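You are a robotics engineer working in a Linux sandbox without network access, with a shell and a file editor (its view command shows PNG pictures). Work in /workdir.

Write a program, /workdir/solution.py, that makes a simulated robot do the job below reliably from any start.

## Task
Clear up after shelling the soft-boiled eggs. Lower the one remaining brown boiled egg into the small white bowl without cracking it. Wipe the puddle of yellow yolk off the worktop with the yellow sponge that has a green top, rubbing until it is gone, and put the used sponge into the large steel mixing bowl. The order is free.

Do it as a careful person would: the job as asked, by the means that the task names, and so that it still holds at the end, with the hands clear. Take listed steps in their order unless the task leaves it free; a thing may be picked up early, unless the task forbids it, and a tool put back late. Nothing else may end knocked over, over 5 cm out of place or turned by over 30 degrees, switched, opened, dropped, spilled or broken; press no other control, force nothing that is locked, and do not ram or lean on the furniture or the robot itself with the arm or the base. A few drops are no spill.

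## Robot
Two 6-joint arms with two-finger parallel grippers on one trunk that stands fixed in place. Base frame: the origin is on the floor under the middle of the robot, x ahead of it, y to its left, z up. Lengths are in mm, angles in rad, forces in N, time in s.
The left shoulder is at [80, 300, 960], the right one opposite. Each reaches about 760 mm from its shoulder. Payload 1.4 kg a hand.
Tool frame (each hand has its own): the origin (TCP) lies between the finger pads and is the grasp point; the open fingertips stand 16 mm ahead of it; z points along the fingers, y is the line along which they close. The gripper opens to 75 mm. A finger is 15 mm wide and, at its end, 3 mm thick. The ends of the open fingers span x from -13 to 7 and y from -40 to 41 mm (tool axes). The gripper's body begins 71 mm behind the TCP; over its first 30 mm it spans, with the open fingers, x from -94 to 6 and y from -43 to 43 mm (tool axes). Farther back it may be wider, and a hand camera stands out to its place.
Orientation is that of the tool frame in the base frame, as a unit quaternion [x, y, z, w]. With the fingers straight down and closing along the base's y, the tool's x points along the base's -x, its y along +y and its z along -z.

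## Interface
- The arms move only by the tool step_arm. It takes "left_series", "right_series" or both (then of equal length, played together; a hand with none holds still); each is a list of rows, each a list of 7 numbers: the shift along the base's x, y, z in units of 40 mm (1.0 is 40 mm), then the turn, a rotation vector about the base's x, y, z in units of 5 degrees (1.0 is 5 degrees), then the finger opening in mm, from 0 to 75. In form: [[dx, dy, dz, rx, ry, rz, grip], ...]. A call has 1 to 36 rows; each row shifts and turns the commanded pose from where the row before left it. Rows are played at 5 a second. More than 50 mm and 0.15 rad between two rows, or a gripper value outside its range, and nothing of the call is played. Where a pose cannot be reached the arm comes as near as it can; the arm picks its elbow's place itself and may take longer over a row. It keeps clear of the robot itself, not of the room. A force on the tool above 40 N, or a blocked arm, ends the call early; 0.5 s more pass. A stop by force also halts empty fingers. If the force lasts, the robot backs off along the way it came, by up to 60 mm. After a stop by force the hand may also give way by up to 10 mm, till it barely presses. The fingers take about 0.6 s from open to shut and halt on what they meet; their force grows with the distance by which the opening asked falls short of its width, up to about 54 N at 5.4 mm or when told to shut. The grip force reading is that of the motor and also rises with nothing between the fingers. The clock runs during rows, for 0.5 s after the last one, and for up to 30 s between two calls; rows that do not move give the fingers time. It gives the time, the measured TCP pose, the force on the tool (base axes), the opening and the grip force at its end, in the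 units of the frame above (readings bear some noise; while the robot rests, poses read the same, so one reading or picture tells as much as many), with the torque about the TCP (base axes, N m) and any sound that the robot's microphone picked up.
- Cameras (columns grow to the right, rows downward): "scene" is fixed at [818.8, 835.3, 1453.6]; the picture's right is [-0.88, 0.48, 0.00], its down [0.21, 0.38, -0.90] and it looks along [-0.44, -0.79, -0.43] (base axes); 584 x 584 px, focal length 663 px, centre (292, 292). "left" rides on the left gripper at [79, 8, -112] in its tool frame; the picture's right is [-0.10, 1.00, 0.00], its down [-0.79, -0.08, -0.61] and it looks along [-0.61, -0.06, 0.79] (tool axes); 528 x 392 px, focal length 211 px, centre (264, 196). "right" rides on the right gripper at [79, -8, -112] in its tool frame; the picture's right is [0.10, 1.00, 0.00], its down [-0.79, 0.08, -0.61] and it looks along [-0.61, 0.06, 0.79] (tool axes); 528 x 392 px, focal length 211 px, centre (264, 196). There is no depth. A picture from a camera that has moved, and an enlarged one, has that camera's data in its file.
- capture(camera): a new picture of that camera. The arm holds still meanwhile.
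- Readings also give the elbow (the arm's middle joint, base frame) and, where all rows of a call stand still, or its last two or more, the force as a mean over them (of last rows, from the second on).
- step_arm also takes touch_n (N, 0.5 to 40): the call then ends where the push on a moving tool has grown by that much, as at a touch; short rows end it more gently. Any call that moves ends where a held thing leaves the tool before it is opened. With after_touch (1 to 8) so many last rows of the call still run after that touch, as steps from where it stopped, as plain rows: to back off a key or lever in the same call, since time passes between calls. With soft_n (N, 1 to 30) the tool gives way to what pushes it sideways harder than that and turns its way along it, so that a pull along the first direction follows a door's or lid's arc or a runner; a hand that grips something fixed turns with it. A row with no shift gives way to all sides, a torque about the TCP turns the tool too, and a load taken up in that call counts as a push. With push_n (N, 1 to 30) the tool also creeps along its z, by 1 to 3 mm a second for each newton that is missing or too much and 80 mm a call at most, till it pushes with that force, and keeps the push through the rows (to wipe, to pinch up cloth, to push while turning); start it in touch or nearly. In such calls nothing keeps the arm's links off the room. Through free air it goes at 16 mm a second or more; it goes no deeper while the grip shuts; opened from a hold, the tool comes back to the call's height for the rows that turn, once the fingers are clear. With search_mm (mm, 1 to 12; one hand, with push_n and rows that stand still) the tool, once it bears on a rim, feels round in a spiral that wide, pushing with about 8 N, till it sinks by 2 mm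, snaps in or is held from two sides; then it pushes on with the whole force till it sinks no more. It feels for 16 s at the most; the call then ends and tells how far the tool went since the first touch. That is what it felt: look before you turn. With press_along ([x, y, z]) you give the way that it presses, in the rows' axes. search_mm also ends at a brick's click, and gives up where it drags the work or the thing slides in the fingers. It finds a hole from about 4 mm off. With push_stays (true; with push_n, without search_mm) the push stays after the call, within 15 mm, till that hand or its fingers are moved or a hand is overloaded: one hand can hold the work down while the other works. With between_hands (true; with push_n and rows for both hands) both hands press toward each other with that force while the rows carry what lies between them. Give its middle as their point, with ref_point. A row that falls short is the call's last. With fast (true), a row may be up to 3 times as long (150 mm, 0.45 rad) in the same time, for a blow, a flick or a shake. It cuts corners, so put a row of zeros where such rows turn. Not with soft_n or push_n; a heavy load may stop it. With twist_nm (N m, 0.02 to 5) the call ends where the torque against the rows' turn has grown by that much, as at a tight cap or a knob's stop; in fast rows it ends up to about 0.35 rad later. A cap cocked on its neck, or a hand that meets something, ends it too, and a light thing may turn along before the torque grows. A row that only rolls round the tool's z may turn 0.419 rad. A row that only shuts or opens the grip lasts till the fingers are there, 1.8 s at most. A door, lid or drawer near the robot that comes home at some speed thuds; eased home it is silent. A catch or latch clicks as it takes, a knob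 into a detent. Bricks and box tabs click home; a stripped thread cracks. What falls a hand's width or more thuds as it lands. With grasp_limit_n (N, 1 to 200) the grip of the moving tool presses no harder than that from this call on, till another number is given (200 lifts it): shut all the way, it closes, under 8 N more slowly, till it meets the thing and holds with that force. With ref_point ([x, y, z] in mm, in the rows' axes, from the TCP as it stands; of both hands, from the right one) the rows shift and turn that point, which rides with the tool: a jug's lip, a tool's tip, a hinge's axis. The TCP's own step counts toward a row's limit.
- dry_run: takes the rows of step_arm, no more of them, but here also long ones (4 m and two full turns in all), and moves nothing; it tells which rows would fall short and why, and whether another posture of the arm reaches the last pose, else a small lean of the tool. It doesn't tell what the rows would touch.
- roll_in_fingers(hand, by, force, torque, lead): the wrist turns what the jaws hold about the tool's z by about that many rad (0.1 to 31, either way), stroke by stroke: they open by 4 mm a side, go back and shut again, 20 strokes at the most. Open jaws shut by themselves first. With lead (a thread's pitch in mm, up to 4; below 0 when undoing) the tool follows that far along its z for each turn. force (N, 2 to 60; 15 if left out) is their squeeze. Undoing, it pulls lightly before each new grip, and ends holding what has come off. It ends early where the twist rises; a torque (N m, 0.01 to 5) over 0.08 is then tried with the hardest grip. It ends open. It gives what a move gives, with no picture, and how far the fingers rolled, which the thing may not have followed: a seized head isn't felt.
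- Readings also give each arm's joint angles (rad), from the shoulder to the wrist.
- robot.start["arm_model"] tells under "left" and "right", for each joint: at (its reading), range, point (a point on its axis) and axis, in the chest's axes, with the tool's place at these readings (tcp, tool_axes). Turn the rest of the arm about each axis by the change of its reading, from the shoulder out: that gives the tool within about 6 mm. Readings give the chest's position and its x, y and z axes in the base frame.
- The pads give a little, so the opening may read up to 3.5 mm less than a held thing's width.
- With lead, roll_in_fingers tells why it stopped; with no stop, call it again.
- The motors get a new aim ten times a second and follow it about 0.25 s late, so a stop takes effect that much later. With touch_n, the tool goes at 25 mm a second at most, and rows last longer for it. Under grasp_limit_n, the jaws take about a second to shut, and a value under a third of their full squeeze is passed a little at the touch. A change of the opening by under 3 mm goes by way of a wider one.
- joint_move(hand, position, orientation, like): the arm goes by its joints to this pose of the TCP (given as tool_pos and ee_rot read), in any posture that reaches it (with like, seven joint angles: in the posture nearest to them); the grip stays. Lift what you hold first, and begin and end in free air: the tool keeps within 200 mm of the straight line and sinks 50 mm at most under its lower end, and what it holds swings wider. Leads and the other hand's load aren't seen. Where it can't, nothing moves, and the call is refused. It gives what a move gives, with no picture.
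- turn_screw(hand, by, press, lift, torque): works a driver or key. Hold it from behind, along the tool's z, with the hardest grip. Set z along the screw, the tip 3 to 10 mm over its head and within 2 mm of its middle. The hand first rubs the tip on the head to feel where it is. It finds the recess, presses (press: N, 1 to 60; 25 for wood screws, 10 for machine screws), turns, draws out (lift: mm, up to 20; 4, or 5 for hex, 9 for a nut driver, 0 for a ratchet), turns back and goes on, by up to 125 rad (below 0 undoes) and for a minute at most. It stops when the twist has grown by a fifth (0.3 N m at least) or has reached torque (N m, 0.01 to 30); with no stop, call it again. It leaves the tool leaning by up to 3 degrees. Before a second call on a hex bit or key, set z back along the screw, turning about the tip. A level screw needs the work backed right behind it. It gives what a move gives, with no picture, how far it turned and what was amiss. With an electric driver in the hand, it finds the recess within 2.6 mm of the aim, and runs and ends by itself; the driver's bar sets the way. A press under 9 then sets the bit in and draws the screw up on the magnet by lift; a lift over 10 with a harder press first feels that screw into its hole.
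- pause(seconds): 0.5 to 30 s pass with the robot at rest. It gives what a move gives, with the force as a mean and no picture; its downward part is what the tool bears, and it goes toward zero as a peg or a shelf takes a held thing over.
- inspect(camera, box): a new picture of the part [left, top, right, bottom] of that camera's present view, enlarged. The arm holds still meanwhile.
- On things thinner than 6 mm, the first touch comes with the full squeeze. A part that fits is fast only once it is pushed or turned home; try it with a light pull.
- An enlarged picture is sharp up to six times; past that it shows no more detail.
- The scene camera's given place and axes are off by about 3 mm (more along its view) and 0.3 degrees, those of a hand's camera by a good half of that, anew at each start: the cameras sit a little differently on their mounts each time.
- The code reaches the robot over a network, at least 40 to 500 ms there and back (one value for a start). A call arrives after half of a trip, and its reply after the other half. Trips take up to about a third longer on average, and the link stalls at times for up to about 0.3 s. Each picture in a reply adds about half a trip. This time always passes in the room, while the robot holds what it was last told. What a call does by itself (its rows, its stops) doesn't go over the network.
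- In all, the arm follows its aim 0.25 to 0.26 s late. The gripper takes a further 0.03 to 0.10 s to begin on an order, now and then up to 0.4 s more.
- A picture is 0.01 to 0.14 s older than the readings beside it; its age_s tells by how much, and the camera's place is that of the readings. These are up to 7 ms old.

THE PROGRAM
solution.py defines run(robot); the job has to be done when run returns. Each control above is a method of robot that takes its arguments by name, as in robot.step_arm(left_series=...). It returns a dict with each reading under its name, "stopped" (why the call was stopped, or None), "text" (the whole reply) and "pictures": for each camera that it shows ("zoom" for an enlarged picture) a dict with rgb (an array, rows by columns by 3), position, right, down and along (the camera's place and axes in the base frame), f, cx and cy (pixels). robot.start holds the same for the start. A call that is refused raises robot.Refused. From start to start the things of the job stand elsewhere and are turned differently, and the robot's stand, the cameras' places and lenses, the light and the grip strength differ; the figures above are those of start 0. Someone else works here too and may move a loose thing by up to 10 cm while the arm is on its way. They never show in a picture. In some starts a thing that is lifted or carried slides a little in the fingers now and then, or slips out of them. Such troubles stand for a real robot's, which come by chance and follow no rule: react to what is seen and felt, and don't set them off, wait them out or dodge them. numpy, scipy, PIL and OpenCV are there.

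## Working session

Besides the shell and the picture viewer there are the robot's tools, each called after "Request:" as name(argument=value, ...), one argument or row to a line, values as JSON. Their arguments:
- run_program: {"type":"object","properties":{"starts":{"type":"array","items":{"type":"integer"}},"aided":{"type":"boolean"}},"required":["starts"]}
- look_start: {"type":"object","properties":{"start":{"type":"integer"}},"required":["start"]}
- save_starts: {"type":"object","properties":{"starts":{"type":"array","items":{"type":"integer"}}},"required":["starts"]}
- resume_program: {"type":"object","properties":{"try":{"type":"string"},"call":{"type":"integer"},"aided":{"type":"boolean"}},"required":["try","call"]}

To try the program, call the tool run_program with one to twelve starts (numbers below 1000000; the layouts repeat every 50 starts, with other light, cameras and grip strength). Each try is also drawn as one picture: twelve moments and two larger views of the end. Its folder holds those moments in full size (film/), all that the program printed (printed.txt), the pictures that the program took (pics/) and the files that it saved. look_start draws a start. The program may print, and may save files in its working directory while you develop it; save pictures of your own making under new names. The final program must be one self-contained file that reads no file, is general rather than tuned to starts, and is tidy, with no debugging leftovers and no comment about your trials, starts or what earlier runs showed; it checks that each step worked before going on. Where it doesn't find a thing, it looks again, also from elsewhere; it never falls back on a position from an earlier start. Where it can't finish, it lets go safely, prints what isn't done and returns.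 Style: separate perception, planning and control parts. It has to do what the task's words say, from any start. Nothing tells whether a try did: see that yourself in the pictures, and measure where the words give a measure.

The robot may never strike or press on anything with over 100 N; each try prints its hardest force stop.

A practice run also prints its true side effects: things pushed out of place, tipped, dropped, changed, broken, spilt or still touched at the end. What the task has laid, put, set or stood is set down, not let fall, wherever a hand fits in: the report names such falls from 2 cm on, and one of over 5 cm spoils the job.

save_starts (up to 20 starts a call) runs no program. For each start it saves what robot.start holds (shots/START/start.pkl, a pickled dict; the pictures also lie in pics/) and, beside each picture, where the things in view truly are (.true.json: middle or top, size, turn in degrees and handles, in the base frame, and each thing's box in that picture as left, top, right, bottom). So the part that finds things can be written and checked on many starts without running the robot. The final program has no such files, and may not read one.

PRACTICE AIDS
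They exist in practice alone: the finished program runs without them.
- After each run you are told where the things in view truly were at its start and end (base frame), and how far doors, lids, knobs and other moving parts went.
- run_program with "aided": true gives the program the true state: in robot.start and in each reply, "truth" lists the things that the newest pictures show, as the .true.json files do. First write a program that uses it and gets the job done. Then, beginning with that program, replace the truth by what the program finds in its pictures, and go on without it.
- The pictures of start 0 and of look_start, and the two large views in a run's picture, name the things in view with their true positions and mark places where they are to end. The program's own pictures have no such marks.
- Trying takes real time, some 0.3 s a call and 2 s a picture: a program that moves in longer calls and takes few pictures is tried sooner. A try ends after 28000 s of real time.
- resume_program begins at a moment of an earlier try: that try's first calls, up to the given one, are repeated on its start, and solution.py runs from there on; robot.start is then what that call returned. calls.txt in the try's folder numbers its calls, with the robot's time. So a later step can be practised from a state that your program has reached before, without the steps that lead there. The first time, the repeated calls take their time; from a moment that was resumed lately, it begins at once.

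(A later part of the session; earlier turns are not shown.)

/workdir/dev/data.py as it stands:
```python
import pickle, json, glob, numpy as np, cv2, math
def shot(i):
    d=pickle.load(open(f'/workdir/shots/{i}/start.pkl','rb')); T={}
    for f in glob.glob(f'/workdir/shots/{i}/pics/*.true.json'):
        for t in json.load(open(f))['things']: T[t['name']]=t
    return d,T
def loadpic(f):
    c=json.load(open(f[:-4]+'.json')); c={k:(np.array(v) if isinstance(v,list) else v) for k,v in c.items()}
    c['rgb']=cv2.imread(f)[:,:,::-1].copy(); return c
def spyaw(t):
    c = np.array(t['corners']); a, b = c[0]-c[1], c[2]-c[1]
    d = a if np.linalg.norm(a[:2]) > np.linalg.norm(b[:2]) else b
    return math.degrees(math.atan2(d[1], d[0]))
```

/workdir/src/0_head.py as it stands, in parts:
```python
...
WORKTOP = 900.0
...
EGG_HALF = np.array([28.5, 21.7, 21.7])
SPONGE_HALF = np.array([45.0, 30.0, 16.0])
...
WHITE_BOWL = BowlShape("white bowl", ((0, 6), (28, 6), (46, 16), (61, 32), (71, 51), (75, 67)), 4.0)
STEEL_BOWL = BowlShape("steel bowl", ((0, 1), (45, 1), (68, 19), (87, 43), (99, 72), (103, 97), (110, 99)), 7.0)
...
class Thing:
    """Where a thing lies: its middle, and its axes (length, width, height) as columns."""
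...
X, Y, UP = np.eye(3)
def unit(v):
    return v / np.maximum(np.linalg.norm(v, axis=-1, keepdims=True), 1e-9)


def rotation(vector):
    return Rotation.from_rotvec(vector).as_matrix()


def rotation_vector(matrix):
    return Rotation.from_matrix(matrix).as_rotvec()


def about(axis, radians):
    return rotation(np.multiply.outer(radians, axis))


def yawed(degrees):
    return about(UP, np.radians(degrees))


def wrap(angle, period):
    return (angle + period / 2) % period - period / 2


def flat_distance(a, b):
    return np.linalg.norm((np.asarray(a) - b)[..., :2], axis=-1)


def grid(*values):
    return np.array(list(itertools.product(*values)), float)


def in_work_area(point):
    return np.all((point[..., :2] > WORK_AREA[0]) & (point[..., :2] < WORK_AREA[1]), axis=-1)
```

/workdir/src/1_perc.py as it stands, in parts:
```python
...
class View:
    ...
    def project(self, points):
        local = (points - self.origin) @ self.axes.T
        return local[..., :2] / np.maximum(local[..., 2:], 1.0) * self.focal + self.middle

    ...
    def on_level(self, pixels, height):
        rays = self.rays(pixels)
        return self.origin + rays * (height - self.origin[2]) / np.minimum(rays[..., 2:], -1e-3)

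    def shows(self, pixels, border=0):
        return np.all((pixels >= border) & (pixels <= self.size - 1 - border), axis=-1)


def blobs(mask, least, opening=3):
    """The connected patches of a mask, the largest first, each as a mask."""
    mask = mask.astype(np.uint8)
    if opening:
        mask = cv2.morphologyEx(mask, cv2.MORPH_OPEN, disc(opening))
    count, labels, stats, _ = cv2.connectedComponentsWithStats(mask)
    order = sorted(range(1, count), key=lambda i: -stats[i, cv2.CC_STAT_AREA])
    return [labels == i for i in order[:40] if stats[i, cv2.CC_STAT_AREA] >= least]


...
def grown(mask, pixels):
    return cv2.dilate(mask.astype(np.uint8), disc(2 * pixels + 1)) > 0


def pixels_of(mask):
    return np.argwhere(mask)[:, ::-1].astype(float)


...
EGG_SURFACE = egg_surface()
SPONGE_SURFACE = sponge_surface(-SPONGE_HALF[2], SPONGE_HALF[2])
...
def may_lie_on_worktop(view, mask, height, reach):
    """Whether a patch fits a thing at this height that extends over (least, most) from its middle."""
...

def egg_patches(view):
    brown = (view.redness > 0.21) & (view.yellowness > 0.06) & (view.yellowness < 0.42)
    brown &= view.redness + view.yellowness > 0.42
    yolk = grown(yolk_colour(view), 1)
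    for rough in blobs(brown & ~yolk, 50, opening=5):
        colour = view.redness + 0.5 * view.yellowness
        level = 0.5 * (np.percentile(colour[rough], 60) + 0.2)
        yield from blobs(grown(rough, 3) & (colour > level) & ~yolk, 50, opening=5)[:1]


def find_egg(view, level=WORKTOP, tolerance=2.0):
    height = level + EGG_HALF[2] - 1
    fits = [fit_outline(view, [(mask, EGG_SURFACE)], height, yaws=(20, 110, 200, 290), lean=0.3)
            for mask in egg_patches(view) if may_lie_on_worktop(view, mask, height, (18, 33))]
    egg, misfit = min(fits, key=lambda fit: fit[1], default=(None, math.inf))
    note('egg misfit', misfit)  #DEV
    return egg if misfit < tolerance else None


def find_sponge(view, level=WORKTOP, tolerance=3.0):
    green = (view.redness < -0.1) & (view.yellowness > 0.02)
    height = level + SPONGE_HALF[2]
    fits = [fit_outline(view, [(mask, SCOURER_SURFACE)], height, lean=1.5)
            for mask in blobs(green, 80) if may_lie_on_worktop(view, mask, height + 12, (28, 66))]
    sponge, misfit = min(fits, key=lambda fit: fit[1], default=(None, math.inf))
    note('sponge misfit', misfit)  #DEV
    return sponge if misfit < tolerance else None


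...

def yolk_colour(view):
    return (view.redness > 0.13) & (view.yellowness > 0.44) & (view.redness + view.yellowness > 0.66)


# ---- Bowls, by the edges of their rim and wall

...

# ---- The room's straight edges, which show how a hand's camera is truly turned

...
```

View /workdir/tmp/a.png

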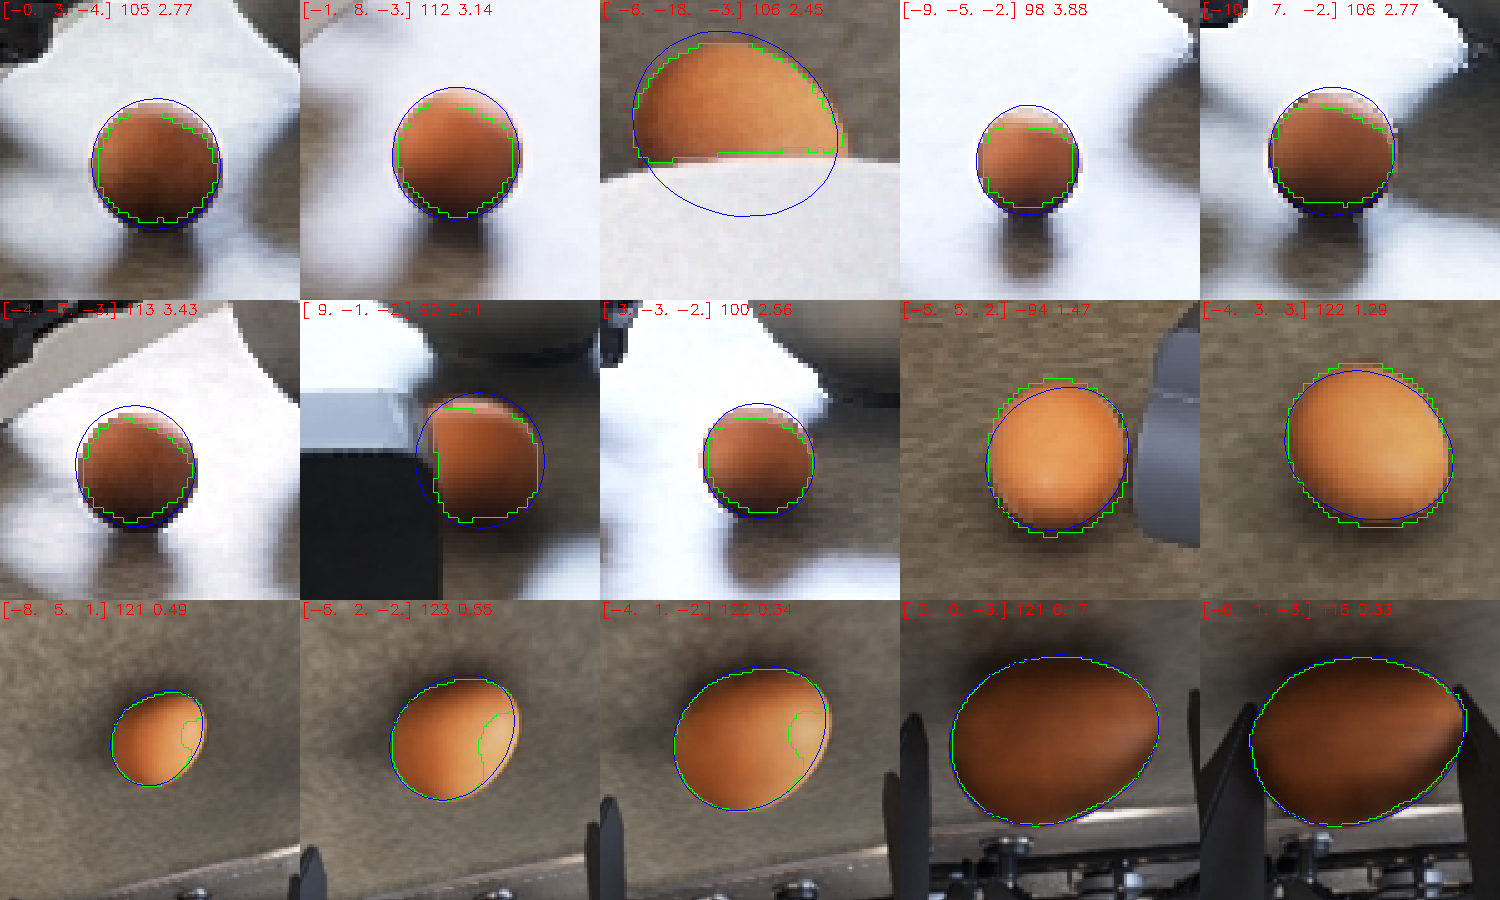

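```bash
cd /workdir; python3 - <<'E'
s=open('src/1_perc.py').read()
a=s.index("    for rough in blobs(brown"); b=s.index("def find_egg")
s=s[:a]+'''    tint = view.redness + 0.5 * view.yellowness  # strong on the shaded side
    glow = tint * view.value  # strong on the lit side
    for rough in blobs(brown & ~yolk, 50, opening=5):
        near = grown(rough, 2 + int(0.1 * math.sqrt(rough.sum())))
        around = grown(near, 3) & ~near
        shaded, lit = (measure > 0.5 * (np.percentile(measure[rough], 60) + max(np.median(measure[around]), floor))
                       for measure, floor in ((tint, 0.2), (glow, 0.1)))
        yield from blobs(near & (shaded | lit) & ~yolk, 50, opening=5)[:1]


'''+s[b:]
s=s.replace('''# ---- Bowls, by''','''def covered_by(view, thing, surface, margin):
    """The part of the picture that a thing covers, when enlarged by the margin."""
    points = (surface + margin * np.sign(surface)) @ thing.axes.T + thing.centre
    mask = np.zeros(view.value.shape, np.uint8)
    if np.all((points - view.origin) @ view.axes[2] > 10):
        cv2.fillConvexPoly(mask, cv2.convexHull(view.project(points).astype(np.int32)), 1)
    return mask > 0


def find_puddle(view, level=WORKTOP, sponge=None):
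    """The middle of the largest patch of wet yolk on the worktop."""
    mask = yolk_colour(view) & (view.value > 0.5)
    if sponge is not None:
        mask &= ~covered_by(view, sponge, SPONGE_SURFACE, 6)
    for patch in blobs(mask, 25):
        points = view.on_level(pixels_of(patch), level + 2)
        middle, radius = cv2.minEnclosingCircle(points[:, :2].astype(np.float32))
        if np.all(in_work_area(points)) and 9 < radius < 70:
            return np.array([*middle, level])
    return None


def find_smears(view, around, radius, sponge):
    """The spots near a place on the worktop that bear yolk, one for each square mm, and the share seen."""
    steps = np.arange(-radius, radius + 1.0)
    spots = around + grid(steps, steps, [0]).reshape(len(steps), len(steps), 3)
    pixels = view.project(spots)

    def from_above(image):
        return map_coordinates(image.astype(np.float32), [pixels[..., 1], pixels[..., 0]], order=1)

    inside = flat_distance(spots, around) <= radius
    seen = inside & view.shows(pixels) & (from_above(covered_by(view, sponge, SPONGE_SURFACE, 8)) == 0)
    if not seen.any():
        return spots[seen], 0.0
    red, yellow = (image - np.median(image[seen]) for image in map(from_above, (view.redness, view.yellowness)))
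    stained = seen & (red > 0.07) & (yellow > 0.06) & (red + yellow > 0.19)
    stained = cv2.morphologyEx(stained.astype(np.uint8), cv2.MORPH_OPEN, np.ones((2, 2))) > 0
    return spots[stained], seen.sum() / inside.sum()


# ---- Bowls, by''')
s=s.replace('''# ---- The room's straight''','''def share_in_bowl(view, mask, shape, foot):
    """How much of a bowl's mouth a colour mask fills."""
    rim = foot + UP * shape.height + yawed(np.arange(0, 360, 10))[:, :, 0] * (shape.radius - shape.lip)
    mouth = np.zeros(mask.shape, np.uint8)
    cv2.fillConvexPoly(mouth, cv2.convexHull(view.project(rim).clip(-9000, 9000).astype(np.int32)), 1)
    return (mask & (mouth > 0)).sum() / max(mouth.sum(), 1)


# ---- The room's straight''')
s=s.replace('''def egg_patches(view):
    brown = (view.redness > 0.21) & (view.yellowness > 0.06) & (view.yellowness < 0.42)
    brown &= view.redness + view.yellowness > 0.42
''','''def egg_patches(view):
''').replace("blobs(brown & ~yolk","blobs(egg_colour(view) & ~yolk")
s=s.replace('''    green = (view.redness < -0.1) & (view.yellowness > 0.02)
''','').replace("for mask in blobs(green, 80) if may_lie_on_worktop(view, mask, height + 12, (28, 66))]","for mask in blobs(green_colour(view), 80) if may_lie_on_worktop(view, mask, height + 12, (28, 66))]")
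y='''def yolk_colour(view):
    return (view.redness > 0.13) & (view.yellowness > 0.44) & (view.redness + view.yellowness > 0.66)


'''
s=s.replace(y,'')
s=s.replace('def blobs(','''def egg_colour(view):
    return ((view.redness > 0.21) & (view.yellowness > 0.06) & (view.yellowness < 0.42)
            & (view.redness + view.yellowness > 0.42))


'''+y+'''def green_colour(view):
    return (view.redness < -0.1) & (view.yellowness > 0.02)


def blobs(''')
s=s.replace("def find_egg(view, level=WORKTOP, tolerance=2.0)","def find_egg(view, level=WORKTOP, tolerance=4.5)").replace("def find_sponge(view, level=WORKTOP, tolerance=3.0)","def find_sponge(view, level=WORKTOP, tolerance=4.5)")
open('src/1_perc.py','w').write(s)
E
cat > src/2_plan.py <<'E'
# ======================================================================================
# Planning
# ======================================================================================

OPEN = 75.0
SPONGE_GRIP_HEIGHT = 9.0  # of the TCP over the sponge's middle: the fingertips stay off the worktop


def tool_axes(heading, tilt, roll=0.0):
    """Fingers leaning from straight down toward a heading, then rolled; all in degrees."""
    return yawed(heading) @ about(Y, -np.radians(tilt)) @ np.diag([-1.0, 1.0, -1.0]) @ yawed(roll)


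def angle_between(a, b):
    return np.degrees(np.linalg.norm(rotation_vector(a @ np.swapaxes(b, -1, -2)), axis=-1))


class ArmModel:
    """An arm's kinematics, with the joint offsets by which the hand differs from its readings.

    Joints: base, shoulder, elbow, wrist pitch, wrist yaw, roll.
    """
    SHOULDER, UPPER, FORE, LINK, ELBOW_BEND = 20.0, 264.0, 252.3, 74.0, 0.240
    WRIST = np.array([-44.0, 0.0, -166.5])
    LONGEST, EASY = 513.0, 490.0  # from the shoulder to the wrist's pitch joint
    LOW = np.array([-1.5, -1.2, 0.0, -1.5, -1.45, -2.0])
    HIGH = np.array([1.5, 2.0, 2.9, 1.5, 1.45, 2.0])

    def __init__(self, base):
        self.base = base
        self.offsets = np.zeros(4)
        self.sightings = []

    def bearing(self, point):
        return math.degrees(math.atan2(point[1] - self.base[1], point[0] - self.base[0]))

    def offset_axes(self, place, axes):
        """The axes of the base, of the three pitch joints, of the yaw and of the roll."""
        pitch = unit(np.cross(UP, place + axes @ self.WRIST - self.base))
        roll = axes[..., 2] + 0 * pitch
        return np.stack([UP + 0 * pitch, pitch, unit(np.cross(pitch, roll)), roll], axis=-1)

    def true_axes(self, place, read):
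        return rotation(self.offset_axes(place, read) @ self.offsets) @ read

    def read_axes(self, place, true):
        read = true
        for _ in range(3):
            read = rotation(-self.offset_axes(place, read) @ self.offsets) @ true
        return read

    def calibrate(self, place, read, normals, weights):
        """Find the offsets that make the room's edges, as seen so far, run along the base's axes."""
        axes = self.offset_axes(place, read)
        if len(normals) < 30:
            return
        if not self.sightings:
            turns = np.radians(grid(*[np.arange(-10, 10.1, 1.25)] * 3))
            votes = np.exp(-(np.abs(rotation(turns) @ normals.T).min(axis=1) / 0.018) ** 2) @ weights
            self.offsets = np.linalg.pinv(axes) @ turns[votes.argmax()]
        self.sightings.append((axes, normals, weights))

        def residuals(offsets):
            skews = [np.abs(n @ rotation(a @ offsets).T).min(axis=1) * w / 0.012 for a, n, w in self.sightings]
            skews = np.concatenate(skews)
            return np.concatenate([skews / np.sqrt(1 + skews ** 2), offsets / 0.04])

        self.offsets = least_squares(residuals, self.offsets, x_scale=0.01, max_nfev=30).x

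    def inverse(self, place, read):
        """Joint angles, and the stretch that the pose asks of the arm."""
        wrist = place + read @ self.WRIST - self.base
        base = np.arctan2(wrist[..., 1], wrist[..., 0])
        local = about(UP, -base) @ read
        pitch = np.arctan2(local[..., 0, 2], local[..., 2, 2]) % (2 * math.pi)
        yaw = np.arcsin(np.clip(local[..., 1, 2], -1, 1))
        roll = np.arctan2(local[..., 1, 0], local[..., 1, 1])
        out = np.linalg.norm(wrist[..., :2], axis=-1) - self.SHOULDER - self.LINK * np.sin(pitch)
        up = wrist[..., 2] - self.LINK * np.cos(pitch)
        stretch = np.hypot(out, up)
        elbow = np.arccos((np.clip(stretch, 50, self.LONGEST) ** 2 - self.UPPER ** 2 - self.FORE ** 2)
                          / (2 * self.UPPER * self.FORE))
        shoulder = np.arctan2(out, up) - np.arctan2(self.FORE * np.sin(elbow), self.UPPER + self.FORE * np.cos(elbow))
        elbow = elbow + self.ELBOW_BEND
        return np.stack([base, shoulder, elbow, pitch - shoulder - elbow, yaw, roll], axis=-1), stretch

    def forward(self, joints):
        base, shoulder, elbow, bend, yaw, roll = np.moveaxis(joints, -1, 0)
        pitch = shoulder + elbow + bend
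        links = ((self.UPPER, shoulder), (self.FORE, shoulder + elbow - self.ELBOW_BEND), (self.LINK, pitch))
        out = self.SHOULDER + sum(length * np.sin(angle) for length, angle in links)
        up = sum(length * np.cos(angle) for length, angle in links)
        read = about(UP, base) @ about(Y, pitch) @ about(X, -yaw) @ about(UP, roll)
        return self.base + np.stack([out * np.cos(base), out * np.sin(base), up], axis=-1) - read @ self.WRIST, read

    def nearest(self, place, true):
        """The pose itself or, where the arm cannot take it, one near it that it can."""
        joints, _ = self.inverse(place, self.read_axes(place, true))
        place, read = self.forward(np.clip(joints, self.LOW, self.HIGH))
        return place, self.true_axes(place, read)

    def strain(self, place, true):
        """0 for an easy pose, about 5 at the end of the reach or of a joint's range, steeply more beyond."""
        joints, stretch = self.inverse(place, self.read_axes(place, true))
        room = np.minimum(joints - self.LOW, self.HIGH - joints).min(axis=-1)
        tight = np.maximum((stretch - self.EASY) / (self.LONGEST - self.EASY), 1 - room / 0.15).clip(0)
        return 5 * tight ** 2 + 100 * (tight - 1).clip(0)


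def hand_points(opening):
    """Points on the hand, in the tool frame: those of the fingers' ends, and all the others."""
    def fingers(heights):
        points = []
        for z in heights:
            back = np.interp(z, (-57, -40, -20, 0, 16), (-94, -48, -27, -15, -8))
            thick = np.interp(z, (-57, 0, 16), (26, 5, 3))
            sides = np.outer((-1, 1), (opening / 2, opening / 2 + thick)).ravel()
            points.append(grid(np.linspace(back, 6, 2 + int(-back / 25)), sides, [z]))
        return np.vstack(points)

    plate = grid((-94, -60, -25, 6), np.linspace(-43, 43, 5), (-72, -89))
    ring = yawed(np.arange(0, 360, 45))[:, :, 0] * 29
    housing = np.vstack([ring + (-44, 0, z) for z in (-103, -118, -140, -165, -190)])
    stalk = grid(np.linspace(-15, 75, 10), (-7, 7), (-4, 4))
    stalk[:, 2] += -123.5 + 0.09 * stalk[:, 0]
    camera = grid((-11, 11), (-19, 0, 19), (-11, 11)) @ about(Y, -0.65).T + (86, 0, -120)
    return fingers((16, 4, -8)), np.vstack([fingers((-20, -32, -44, -57, -69)), plate, housing, stalk, camera])


def placed(points, place, axes):
    """Points of the tool frame in the base frame, for one pose or many."""
    return points @ np.swapaxes(axes, -1, -2) + place[..., None, :]


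def gap_to_bowl(points, shape, foot, hollow=False):
    """Distance from a bowl's wall, below 0 inside it; with `hollow`, the plain distance."""
    spot = np.stack([flat_distance(points, foot), points[..., 2] - foot[2]], axis=-1)
    wall = np.array(shape.wall if hollow else shape.wall + ((0, shape.height),), float)
    gap = np.inf
    for a, b in zip(wall, wall[1:]):
        along = ((spot - a) @ (b - a) / ((b - a) @ (b - a))).clip(0, 1)
        gap = np.minimum(gap, np.linalg.norm(spot - a - along[..., None] * (b - a), axis=-1))
    inside = (height_over_bowl(points, shape, foot) > 0) & (spot[..., 1] < shape.height)
    return gap if hollow else np.where(inside, -gap, gap)


def height_over_bowl(points, shape, foot):
    return points[..., 2] - foot[2] - np.interp(flat_distance(points, foot), *np.array(shape.wall).T)


class Worktop:
    """What is known of the things on the worktop."""

    def __init__(self):
        self.bowls = {}
        self.egg = None
        self.sponge = None
        self.yolk = None

    def gap(self, points, skip=None):
        """The least distance of these points from all things but `skip`."""
        gaps = [np.full(points.shape[:-1], 500.0)]
        gaps += [gap_to_bowl(points, shape, foot) for shape, foot in self.bowls.items() if shape is not skip]
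        if self.egg is not None and self.egg is not skip:
            gaps.append(np.linalg.norm(points - self.egg.centre, axis=-1) - EGG_HALF[0])
        if self.sponge is not None and self.sponge is not skip:
            gaps.append((np.abs((points - self.sponge.centre) @ self.sponge.axes) - SPONGE_HALF).max(axis=-1))
        return np.min(gaps, axis=0).min(axis=-1)


def crowding(gap, wanted):
    """0 with the wanted gap, 5 with half of it, 20 at a touch."""
    return 20 * (1 - gap / wanted).clip(0) ** 2


def pose_cost(model, worktop, place, axes, opening, target):
    """How awkward poses are in which the fingers work on `target`."""
    place = place + 0 * axes[..., 0]
    cost = model.strain(place, axes)
    likely = cost < cost.min() + 40
    tips, rest = (placed(points, place[likely], axes[likely]) for points in hand_points(opening))
    cost[likely] += (crowding(np.minimum(worktop.gap(tips, target), worktop.gap(rest, target)), 32)
                     + crowding(rest[..., 2].min(axis=-1) - WORKTOP, 24))
    cost[~likely] += 100
    return cost


def straight(start, end, step=35.0, turn=6.0):
    """Evenly spaced poses after `start`, up to `end`."""
    count = max(1, math.ceil(np.linalg.norm(end[0] - start[0]) / step), math.ceil(angle_between(start[1], end[1]) / turn))
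    share = np.arange(1, count + 1)[:, None] / count
    return start[0] + share * (end[0] - start[0]), rotation(share * rotation_vector(end[1] @ start[1].T)) @ start[1]


def plan_route(model, worktop, start, end, body):
    """Poses that lead from `start` to `end` and keep the points of `body` off the things."""
    def detours(pose):
        inward = unit((model.base - pose[0]) * (1, 1, 0))
        return [model.nearest(pose[0] + UP * up + inward * back, pose[1])
                for up, back in ((0, 0), (45, 0), (95, 0), (150, 40), (0, 50), (70, 70), (140, 130))]

    def cost(a, b):
        length = np.linalg.norm(b[0] - a[0])
        points = placed(body, *model.nearest(*straight(a, b, step=15)))
        tight = crowding(worktop.gap(points), 35) + crowding(points[..., 2].min(axis=-1) - WORKTOP, 25)
        return tight.mean() * (length + 2 * angle_between(a[1], b[1])) / 15 + length / 40

    firsts = [(cost(start, pose), pose) for pose in detours(start)]
    lasts = [(cost(pose, end), pose) for pose in detours(end)]
    (_, first), (_, last) = min(itertools.product(firsts, lasts),
                                key=lambda pair: pair[0][0] + cost(pair[0][1], pair[1][1]) + pair[1][0])
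    return [first, last, end]


def backed_off(pose, distance):
    """A pose from which the open fingers can slide down round what lies at `pose`."""
    place, axes = pose
    return place + unit(0.6 * UP - axes[:, 2]) * distance, axes


def plan_look(model, target, height, before):
    """A pose this high over the worktop, and short of the target, from which the camera sees it."""
    heading = model.bearing(target)
    place = np.array([*target[:2], WORKTOP + height]) - yawed(heading)[:, 0] * before
    tilts = np.arange(15.0, 60.0, 2.0)
    axes = tool_axes(heading, tilts)
    return model.nearest(place, axes[(model.strain(place, axes) + tilts / 10).argmin()])


def plan_egg_grasp(model, worktop, present):
    """The pads should meet the egg squarely, that is along one of its own axes."""
    egg = worktop.egg
    swing, tilt = grid(np.arange(-80, 81, 4), np.arange(14, 55, 3)).T
    axes = tool_axes(model.bearing(egg.centre) + swing, tilt)
    place = egg.centre + UP * 3 + axes[..., 0] * 3
    along = axes[..., 1] @ egg.axes[:, 0]
    skew = np.abs(along) * np.sqrt((1 - along ** 2).clip(0))
    cost = (pose_cost(model, worktop, place, axes, OPEN, egg) + 5 * skew + (swing / 40) ** 2
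            + ((tilt - 26) / 15) ** 2 + angle_between(axes, present) / 25)
    best = cost.argmin()
    note('egg grasp', swing[best], tilt[best], cost[best])  #DEV
    return (place[best], axes[best]), cost[best]


def plan_sponge_grasp(model, worktop, sponge):
    """A grip across the sponge's width in which it can also be rubbed flat over the yolk."""
    end, tilt, behind = grid((0, 180), np.arange(20, 53, 2), (3, 10, 17, 24)).T
    ahead = yawed(sponge.yaw + end)[..., 0]
    axes = tool_axes(sponge.yaw + end, tilt)
    place = sponge.centre + UP * SPONGE_GRIP_HEIGHT - ahead * behind[:, None]
    heading = model.bearing(worktop.yolk)
    wiping = worktop.yolk + UP * 25 + np.outer(25 - behind, yawed(heading)[:, 0])
    wiping = model.strain(wiping, tool_axes(heading, tilt))
    awkward = pose_cost(model, worktop, place, axes, OPEN, worktop.sponge)
    cost = awkward + np.minimum(wiping, 5 + wiping / 10) + ((tilt - 28) / 20) ** 2 + (behind / 14) ** 2
    best = cost.argmin()
    return (place[best], axes[best]), cost[best] - (cost - awkward).min()


def plan_nudge(model, worktop):
    """How the fingertips, pressed on the sponge's top, can slide and turn it to where it can be gripped.

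    Gives the opening, the tool's axes at the start, the shift and the turn in degrees.
    """
    sponge = worktop.sponge
    swings = np.arange(-75.0, 76.0, 15.0)
    styles = [(tilt, 0) for tilt in (25, 35, 44, 52)] + list(itertools.product((55, 63, 70), (-80, 80)))
    tilt, roll = np.repeat(np.array(styles, float), len(swings), axis=0).T
    swing = np.tile(swings, len(styles))
    axes = tool_axes(model.bearing(sponge.centre) + swing, tilt, roll)

    def press_cost(centre):
        cost = (swing / 60) ** 2 + (tilt / 60) ** 2
        for opening, group in ((NUDGE_OPENING, roll == 0), (0.0, roll != 0)):
            place, _ = pressing_pose(centre, axes[group])
            cost[group] += pose_cost(model, worktop, place, axes[group], opening, sponge)
        return cost.reshape(len(styles), len(swings))

    first, options = press_cost(sponge.centre), []
    spare = max(sponge.centre[0] - worktop.yolk[0], 0.0)  # the worktop surely reaches as near as the yolk
    for pull, aside in grid(np.linspace(0, spare, 1 + round(spare / 30)), (-40, 0, 40)):
        shift = np.array([-pull, aside, 0.0])
        centre = sponge.centre + shift
        last = press_cost(centre)
        tight = (crowding(worktop.gap(centre[None], sponge) - 54, 20)
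                 + crowding(flat_distance(centre, worktop.yolk) - 65, 35))
        for steps in range(-6, 7):
            turn = 15.0 * steps
            _, grasp = plan_sponge_grasp(model, worktop, Thing(centre, yawed(sponge.yaw + turn)))
            skew = wrap(sponge.yaw + turn - model.bearing(centre), 180)
            outcome = (min(2 * grasp, 25 + flat_distance(centre, model.base) / 10) + (skew / 25) ** 2 * (grasp < 12)
                       + tight + np.linalg.norm(shift) / 40 + abs(turn) / 60)
            for style, index in np.ndindex(first.shape):
                if 0 <= index + steps < len(swings) and (steps == 0 or styles[style][1] == 0) and (pull or steps):
                    options.append((outcome + first[style, index] + last[style, index + steps], style, index, shift, turn))
    cost, style, index, shift, turn = min(options, key=lambda option: option[0])
    note('nudge', cost, styles[style], swings[index], shift, turn)  #DEV
    return (0.0 if styles[style][1] else NUDGE_OPENING), axes[style * len(swings) + index], shift, turn


NUDGE_OPENING = 32.0


def pressing_pose(centre, axes):
    """The pose in which the fingertips touch the middle of the sponge's top."""
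    return centre + UP * (SPONGE_HALF[2] + 4) - axes @ np.array([-1.0, 0.0, 14.0]), axes


def plan_set_down(model, worktop, shape, load, opening):
    """The poses over and in a bowl that bring `load` (points in the tool frame) lowest, with the hand clear."""
    foot = worktop.bowls[shape]
    heading = model.bearing(foot)
    outward = yawed(heading)[:, 0]
    swing, tilt, roll, ahead = grid((-25, 0, 25), np.arange(0, 61, 4), (-30, 0, 30), (-12, -4, 4, 12, 20)).T
    axes = tool_axes(heading + swing, tilt, roll)
    place = foot + np.outer(ahead, outward) - axes @ load.mean(axis=0)
    place[:, 2] -= height_over_bowl(placed(load, place, axes), shape, foot).min(axis=-1)
    rise = foot[2] + shape.height + 28 - placed(load, place, axes)[..., 2].min(axis=-1)
    over = place + rise[:, None] * (UP - 0.15 * outward)
    middle = placed(load, place, axes)[..., 2].mean(axis=-1)
    cost = (model.strain(place, axes) + 0.5 * model.strain(over - 15 * outward, axes) + ((middle - middle.min()) / 6) ** 2
            + (swing / 30) ** 2 + (roll / 30) ** 2 + (ahead / 14) ** 2)
    likely = np.argsort(cost)[:250]
    hand = np.vstack(hand_points(opening)[1:])
    gap = np.inf
    for share in (0.0, 0.15, 0.3, 0.5, 0.75):
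        points = placed(hand, *model.nearest(place[likely] + share * (over - place)[likely], axes[likely]))
        gap = np.minimum(gap, gap_to_bowl(points, shape, foot, hollow=True).min(axis=-1))
        gap = np.minimum(gap, np.minimum(worktop.gap(points, shape), points[..., 2].min(axis=-1) - WORKTOP))
    choice = (cost[likely] + 1.5 * crowding(gap, 17)).argmin()
    best = likely[choice]
    note('set down', swing[best], tilt[best], roll[best], 'ahead', ahead[best], 'middle', middle[best], middle.min(), 'gap', gap[choice], 'cost', cost[best])  #DEV
    return model.nearest(over[best], axes[best]), (place[best], axes[best])


E
cat > tmp/t.py <<'E'
import sys,time; sys.path.insert(0,'dev')
from data import *
N=[]
def note(*a): N.append(' '.join(f'{x:.0f}' if isinstance(x,float) else str(x) for x in a[1:] if not isinstance(x,str)))
exec(open('src/0_head.py').read()+open('src/1_perc.py').read()+open('src/2_plan.py').read())
np.set_printoptions(precision=0,suppress=True)
L=ArmModel(np.array([60,300,960.]));R=ArmModel(np.array([60,-300,960.]))
for i in range(40):
    d,T=shot(i); N.clear(); t=time.time()
    W=Worktop(); e=np.array(T['boiled egg']['centre']); W.egg=Thing(e,yawed(110)); W.yolk=e+[-9,-163,-20]
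    W.sponge=Thing(np.array(T['sponge']['centre'][:2]+[916]),yawed(spyaw(T['sponge'])))
    W.bowls={WHITE_BOWL:np.array(T['cereal bowl']['centre'][:2]+[900]),STEEL_BOWL:np.array(T['steel mixing bowl']['centre'][:2]+[900])}
    (p,A),c=plan_egg_grasp(L,W,tool_axes(0,25)); load=(EGG_SURFACE[::5]@W.egg.axes.T+e-p)@A; W.egg=None
    plan_set_down(L,W,WHITE_BOWL,load,63)
    for k in range(3):
        (p,A),c=plan_sponge_grasp(R,W,W.sponge); N.append(f'SG{c:.0f} t{np.degrees(np.arccos(-A[2,2])):.0f} b{flat_distance(p,W.sponge.centre):.0f}')
        if c<5: break
        o,ax,sh,tu=plan_nudge(R,W); W.sponge=Thing(W.sponge.centre+sh,yawed(W.sponge.yaw+tu))
    load=(SPONGE_SURFACE@W.sponge.axes.T+W.sponge.centre-p)@A; W.sponge=None
    plan_set_down(R,W,STEEL_BOWL,load,70)
    print(i,' | '.join(N),f'{time.time()-t:.1f}s')
E
python3 tmp/t.py
```

```text
0 28 26 1 | 0 20 0 4 928 927 19 0 | SG0 t32 b3 | 0 24 0 -12 925 921 16 1 0.7s
1 32 26 1 | 0 40 0 20 928 927 12 2 | SG0 t42 b3 | 0 28 0 -12 927 922 14 2 0.7s
2 20 44 3 | 0 48 0 -4 927 927 3 1 | SG1289 t52 b24 | 97 (70, -80) 15 [-113.  -40.    0.] 0 | SG463 t52 b24 | 6 (52, 0) 30 [ -0. -40.   0.] -60 | SG1 t52 b24 | 0 44 0 4 928 921 8 3 2.1s
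3 36 26 2 | 0 20 0 4 928 927 19 0 | SG0 t28 b3 | 0 20 0 -12 925 921 20 1 0.7s
4 32 26 2 | 0 20 0 4 928 927 19 0 | SG0 t28 b3 | 0 20 0 -4 923 921 14 0 0.7s
5 36 26 2 | 0 24 0 4 927 927 16 0 | SG0 t38 b3 | 0 24 0 -12 927 922 17 2 0.7s
6 20 35 2 | 0 48 0 20 927 927 7 5 | SG259 t52 b24 | 8 (55, 80) -15 [-125.  -40.    0.] 0 | SG0 t46 b3 | 0 44 0 -12 928 922 7 2 2.4s
7 32 26 1 | 0 32 0 12 928 927 14 1 | SG4 t52 b3 | 0 32 0 -12 931 921 13 5 0.7s
8 20 35 2 | 0 28 0 4 928 927 14 1 | SG0 t46 b3 | 0 44 0 -12 928 922 7 2 0.7s
9 24 29 2 | 0 20 0 4 928 927 19 0 | SG6 t52 b10 | 3 (44, 0) -15 [-27.   0.   0.] 45 | SG0 t36 b3 | 0 32 0 -12 927 921 12 2 3.7s
10 32 26 1 | 0 20 0 4 928 927 19 0 | SG466 t52 b3 | 4 (52, 0) 30 [-0.  0.  0.] -60 | SG0 t46 b3 | 0 32 0 -12 927 922 12 3 2.8s
11 24 29 2 | 0 24 0 4 927 927 16 0 | SG6 t52 b10 | 3 (44, 0) -15 [-27.   0.   0.] 45 | SG0 t36 b3 | 0 36 0 -12 929 921 11 3 4.1s
12 24 29 2 | 0 20 0 4 928 927 19 0 | SG0 t34 b3 | 0 28 0 -12 926 922 13 2 0.6s
13 28 26 1 | 0 20 0 4 928 927 19 0 | SG5 t52 b3 | 2 (44, 0) 0 [-0.  0.  0.] -15 | SG0 t42 b3 | 0 24 0 -4 930 922 15 2 3.0s
14 20 26 1 | 0 24 0 4 927 927 16 0 | SG706 t44 b3 | 7 (52, 0) -30 [-30.  40.   0.] 60 | SG1 t52 b17 | 0 36 0 -4 928 921 14 1 1.9s
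15 40 29 2 | 0 20 0 4 928 927 19 0 | SG0 t28 b3 | 0 20 0 -12 925 921 20 2 0.7s
16 20 35 2 | 0 44 0 20 927 927 10 7 | SG0 t46 b3 | 0 36 0 -12 924 922 8 2 0.6s
17 32 26 1 | 0 36 0 20 928 927 14 2 | SG0 t42 b3 | 0 36 0 -12 926 922 9 1 0.7s
18 28 26 1 | 0 20 0 4 928 927 19 0 | SG1 t32 b3 | 0 24 0 -12 925 921 16 1 0.6s
19 20 35 2 | 0 44 0 12 927 927 7 4 | SG0 t46 b3 | 0 36 0 -12 924 922 8 1 0.6s
20 24 29 2 | 0 20 0 4 928 927 19 0 | SG1 t46 b3 | 0 28 0 -12 930 922 16 3 0.6s
21 36 26 2 | 0 20 0 4 928 927 19 0 | SG0 t28 b3 | 0 20 0 -4 923 921 14 0 0.6s
22 32 26 1 | 0 20 0 4 928 927 19 0 | SG0 t42 b3 | 0 36 0 -12 926 922 9 1 0.5s
23 32 26 2 | 0 24 0 4 927 927 16 0 | SG84 t52 b3 | 3 (44, 0) 15 [-0.  0.  0.] -45 | SG0 t38 b3 | 0 24 0 -12 927 922 17 2 3.4s
24 68 41 9 | 0 24 0 4 927 927 16 0 | SG599 t52 b24 | 8 (52, 0) -15 [-66.   0.   0.] 45 | SG0 t44 b3 | 0 28 0 -12 928 921 15 2 3.1s
25 28 26 1 | 0 20 0 4 928 927 19 0 | SG5 t32 b3 | 0 24 0 -12 925 921 16 1 0.7s
26 24 29 2 | 0 24 0 4 927 927 16 0 | SG256 t52 b3 | 3 (44, 0) 15 [-0.  0.  0.] -60 | SG0 t32 b3 | 0 32 0 -12 929 921 14 3 2.8s
27 40 26 2 | 0 20 0 4 928 927 19 0 | SG0 t28 b3 | 0 20 0 -4 923 921 14 0 0.7s
28 32 26 2 | 0 20 0 4 928 927 19 0 | SG0 t28 b3 | 0 20 0 -12 925 921 20 1 0.7s
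29 32 26 2 | 0 20 0 4 928 927 19 0 | SG0 t28 b3 | 0 20 0 -4 923 921 14 0 0.7s
30 32 26 1 | 0 36 0 20 928 927 14 2 | SG0 t42 b3 | 0 28 0 -12 927 922 14 2 0.7s
31 24 29 2 | 0 24 0 4 927 927 16 0 | SG1 t48 b3 | 0 32 0 -12 928 921 12 2 0.6s
32 32 26 2 | 0 24 0 4 927 927 16 0 | SG0 t28 b3 | 0 20 0 -4 923 921 14 0 0.7s
33 20 35 2 | 0 40 0 20 927 927 13 2 | SG0 t50 b3 | 0 48 0 -12 928 922 7 2 0.6s
34 32 26 1 | 0 40 0 20 928 927 12 2 | SG0 t42 b3 | 0 28 0 -12 927 922 14 4 0.6s
35 24 29 2 | 0 28 0 4 927 927 14 0 | SG1 t48 b3 | 0 36 0 -12 926 921 8 4 0.5s
36 36 26 2 | 0 24 0 4 927 927 16 0 | SG1 t46 b3 | 0 28 0 -12 930 922 16 3 0.7s
37 32 26 2 | 0 20 0 4 928 927 19 0 | SG0 t28 b3 | 0 20 0 -12 925 921 20 1 0.7s
38 32 26 1 | 0 40 0 20 928 927 12 2 | SG0 t42 b3 | 0 28 0 -12 927 922 14 2 0.7s
39 32 26 1 | 0 40 0 20 928 927 12 2 | SG100 t52 b24 | 6 (52, 0) 0 [-55.   0.   0.] 30 | SG0 t44 b3 | 0 28 0 -12 928 921 15 4 3.0s
```

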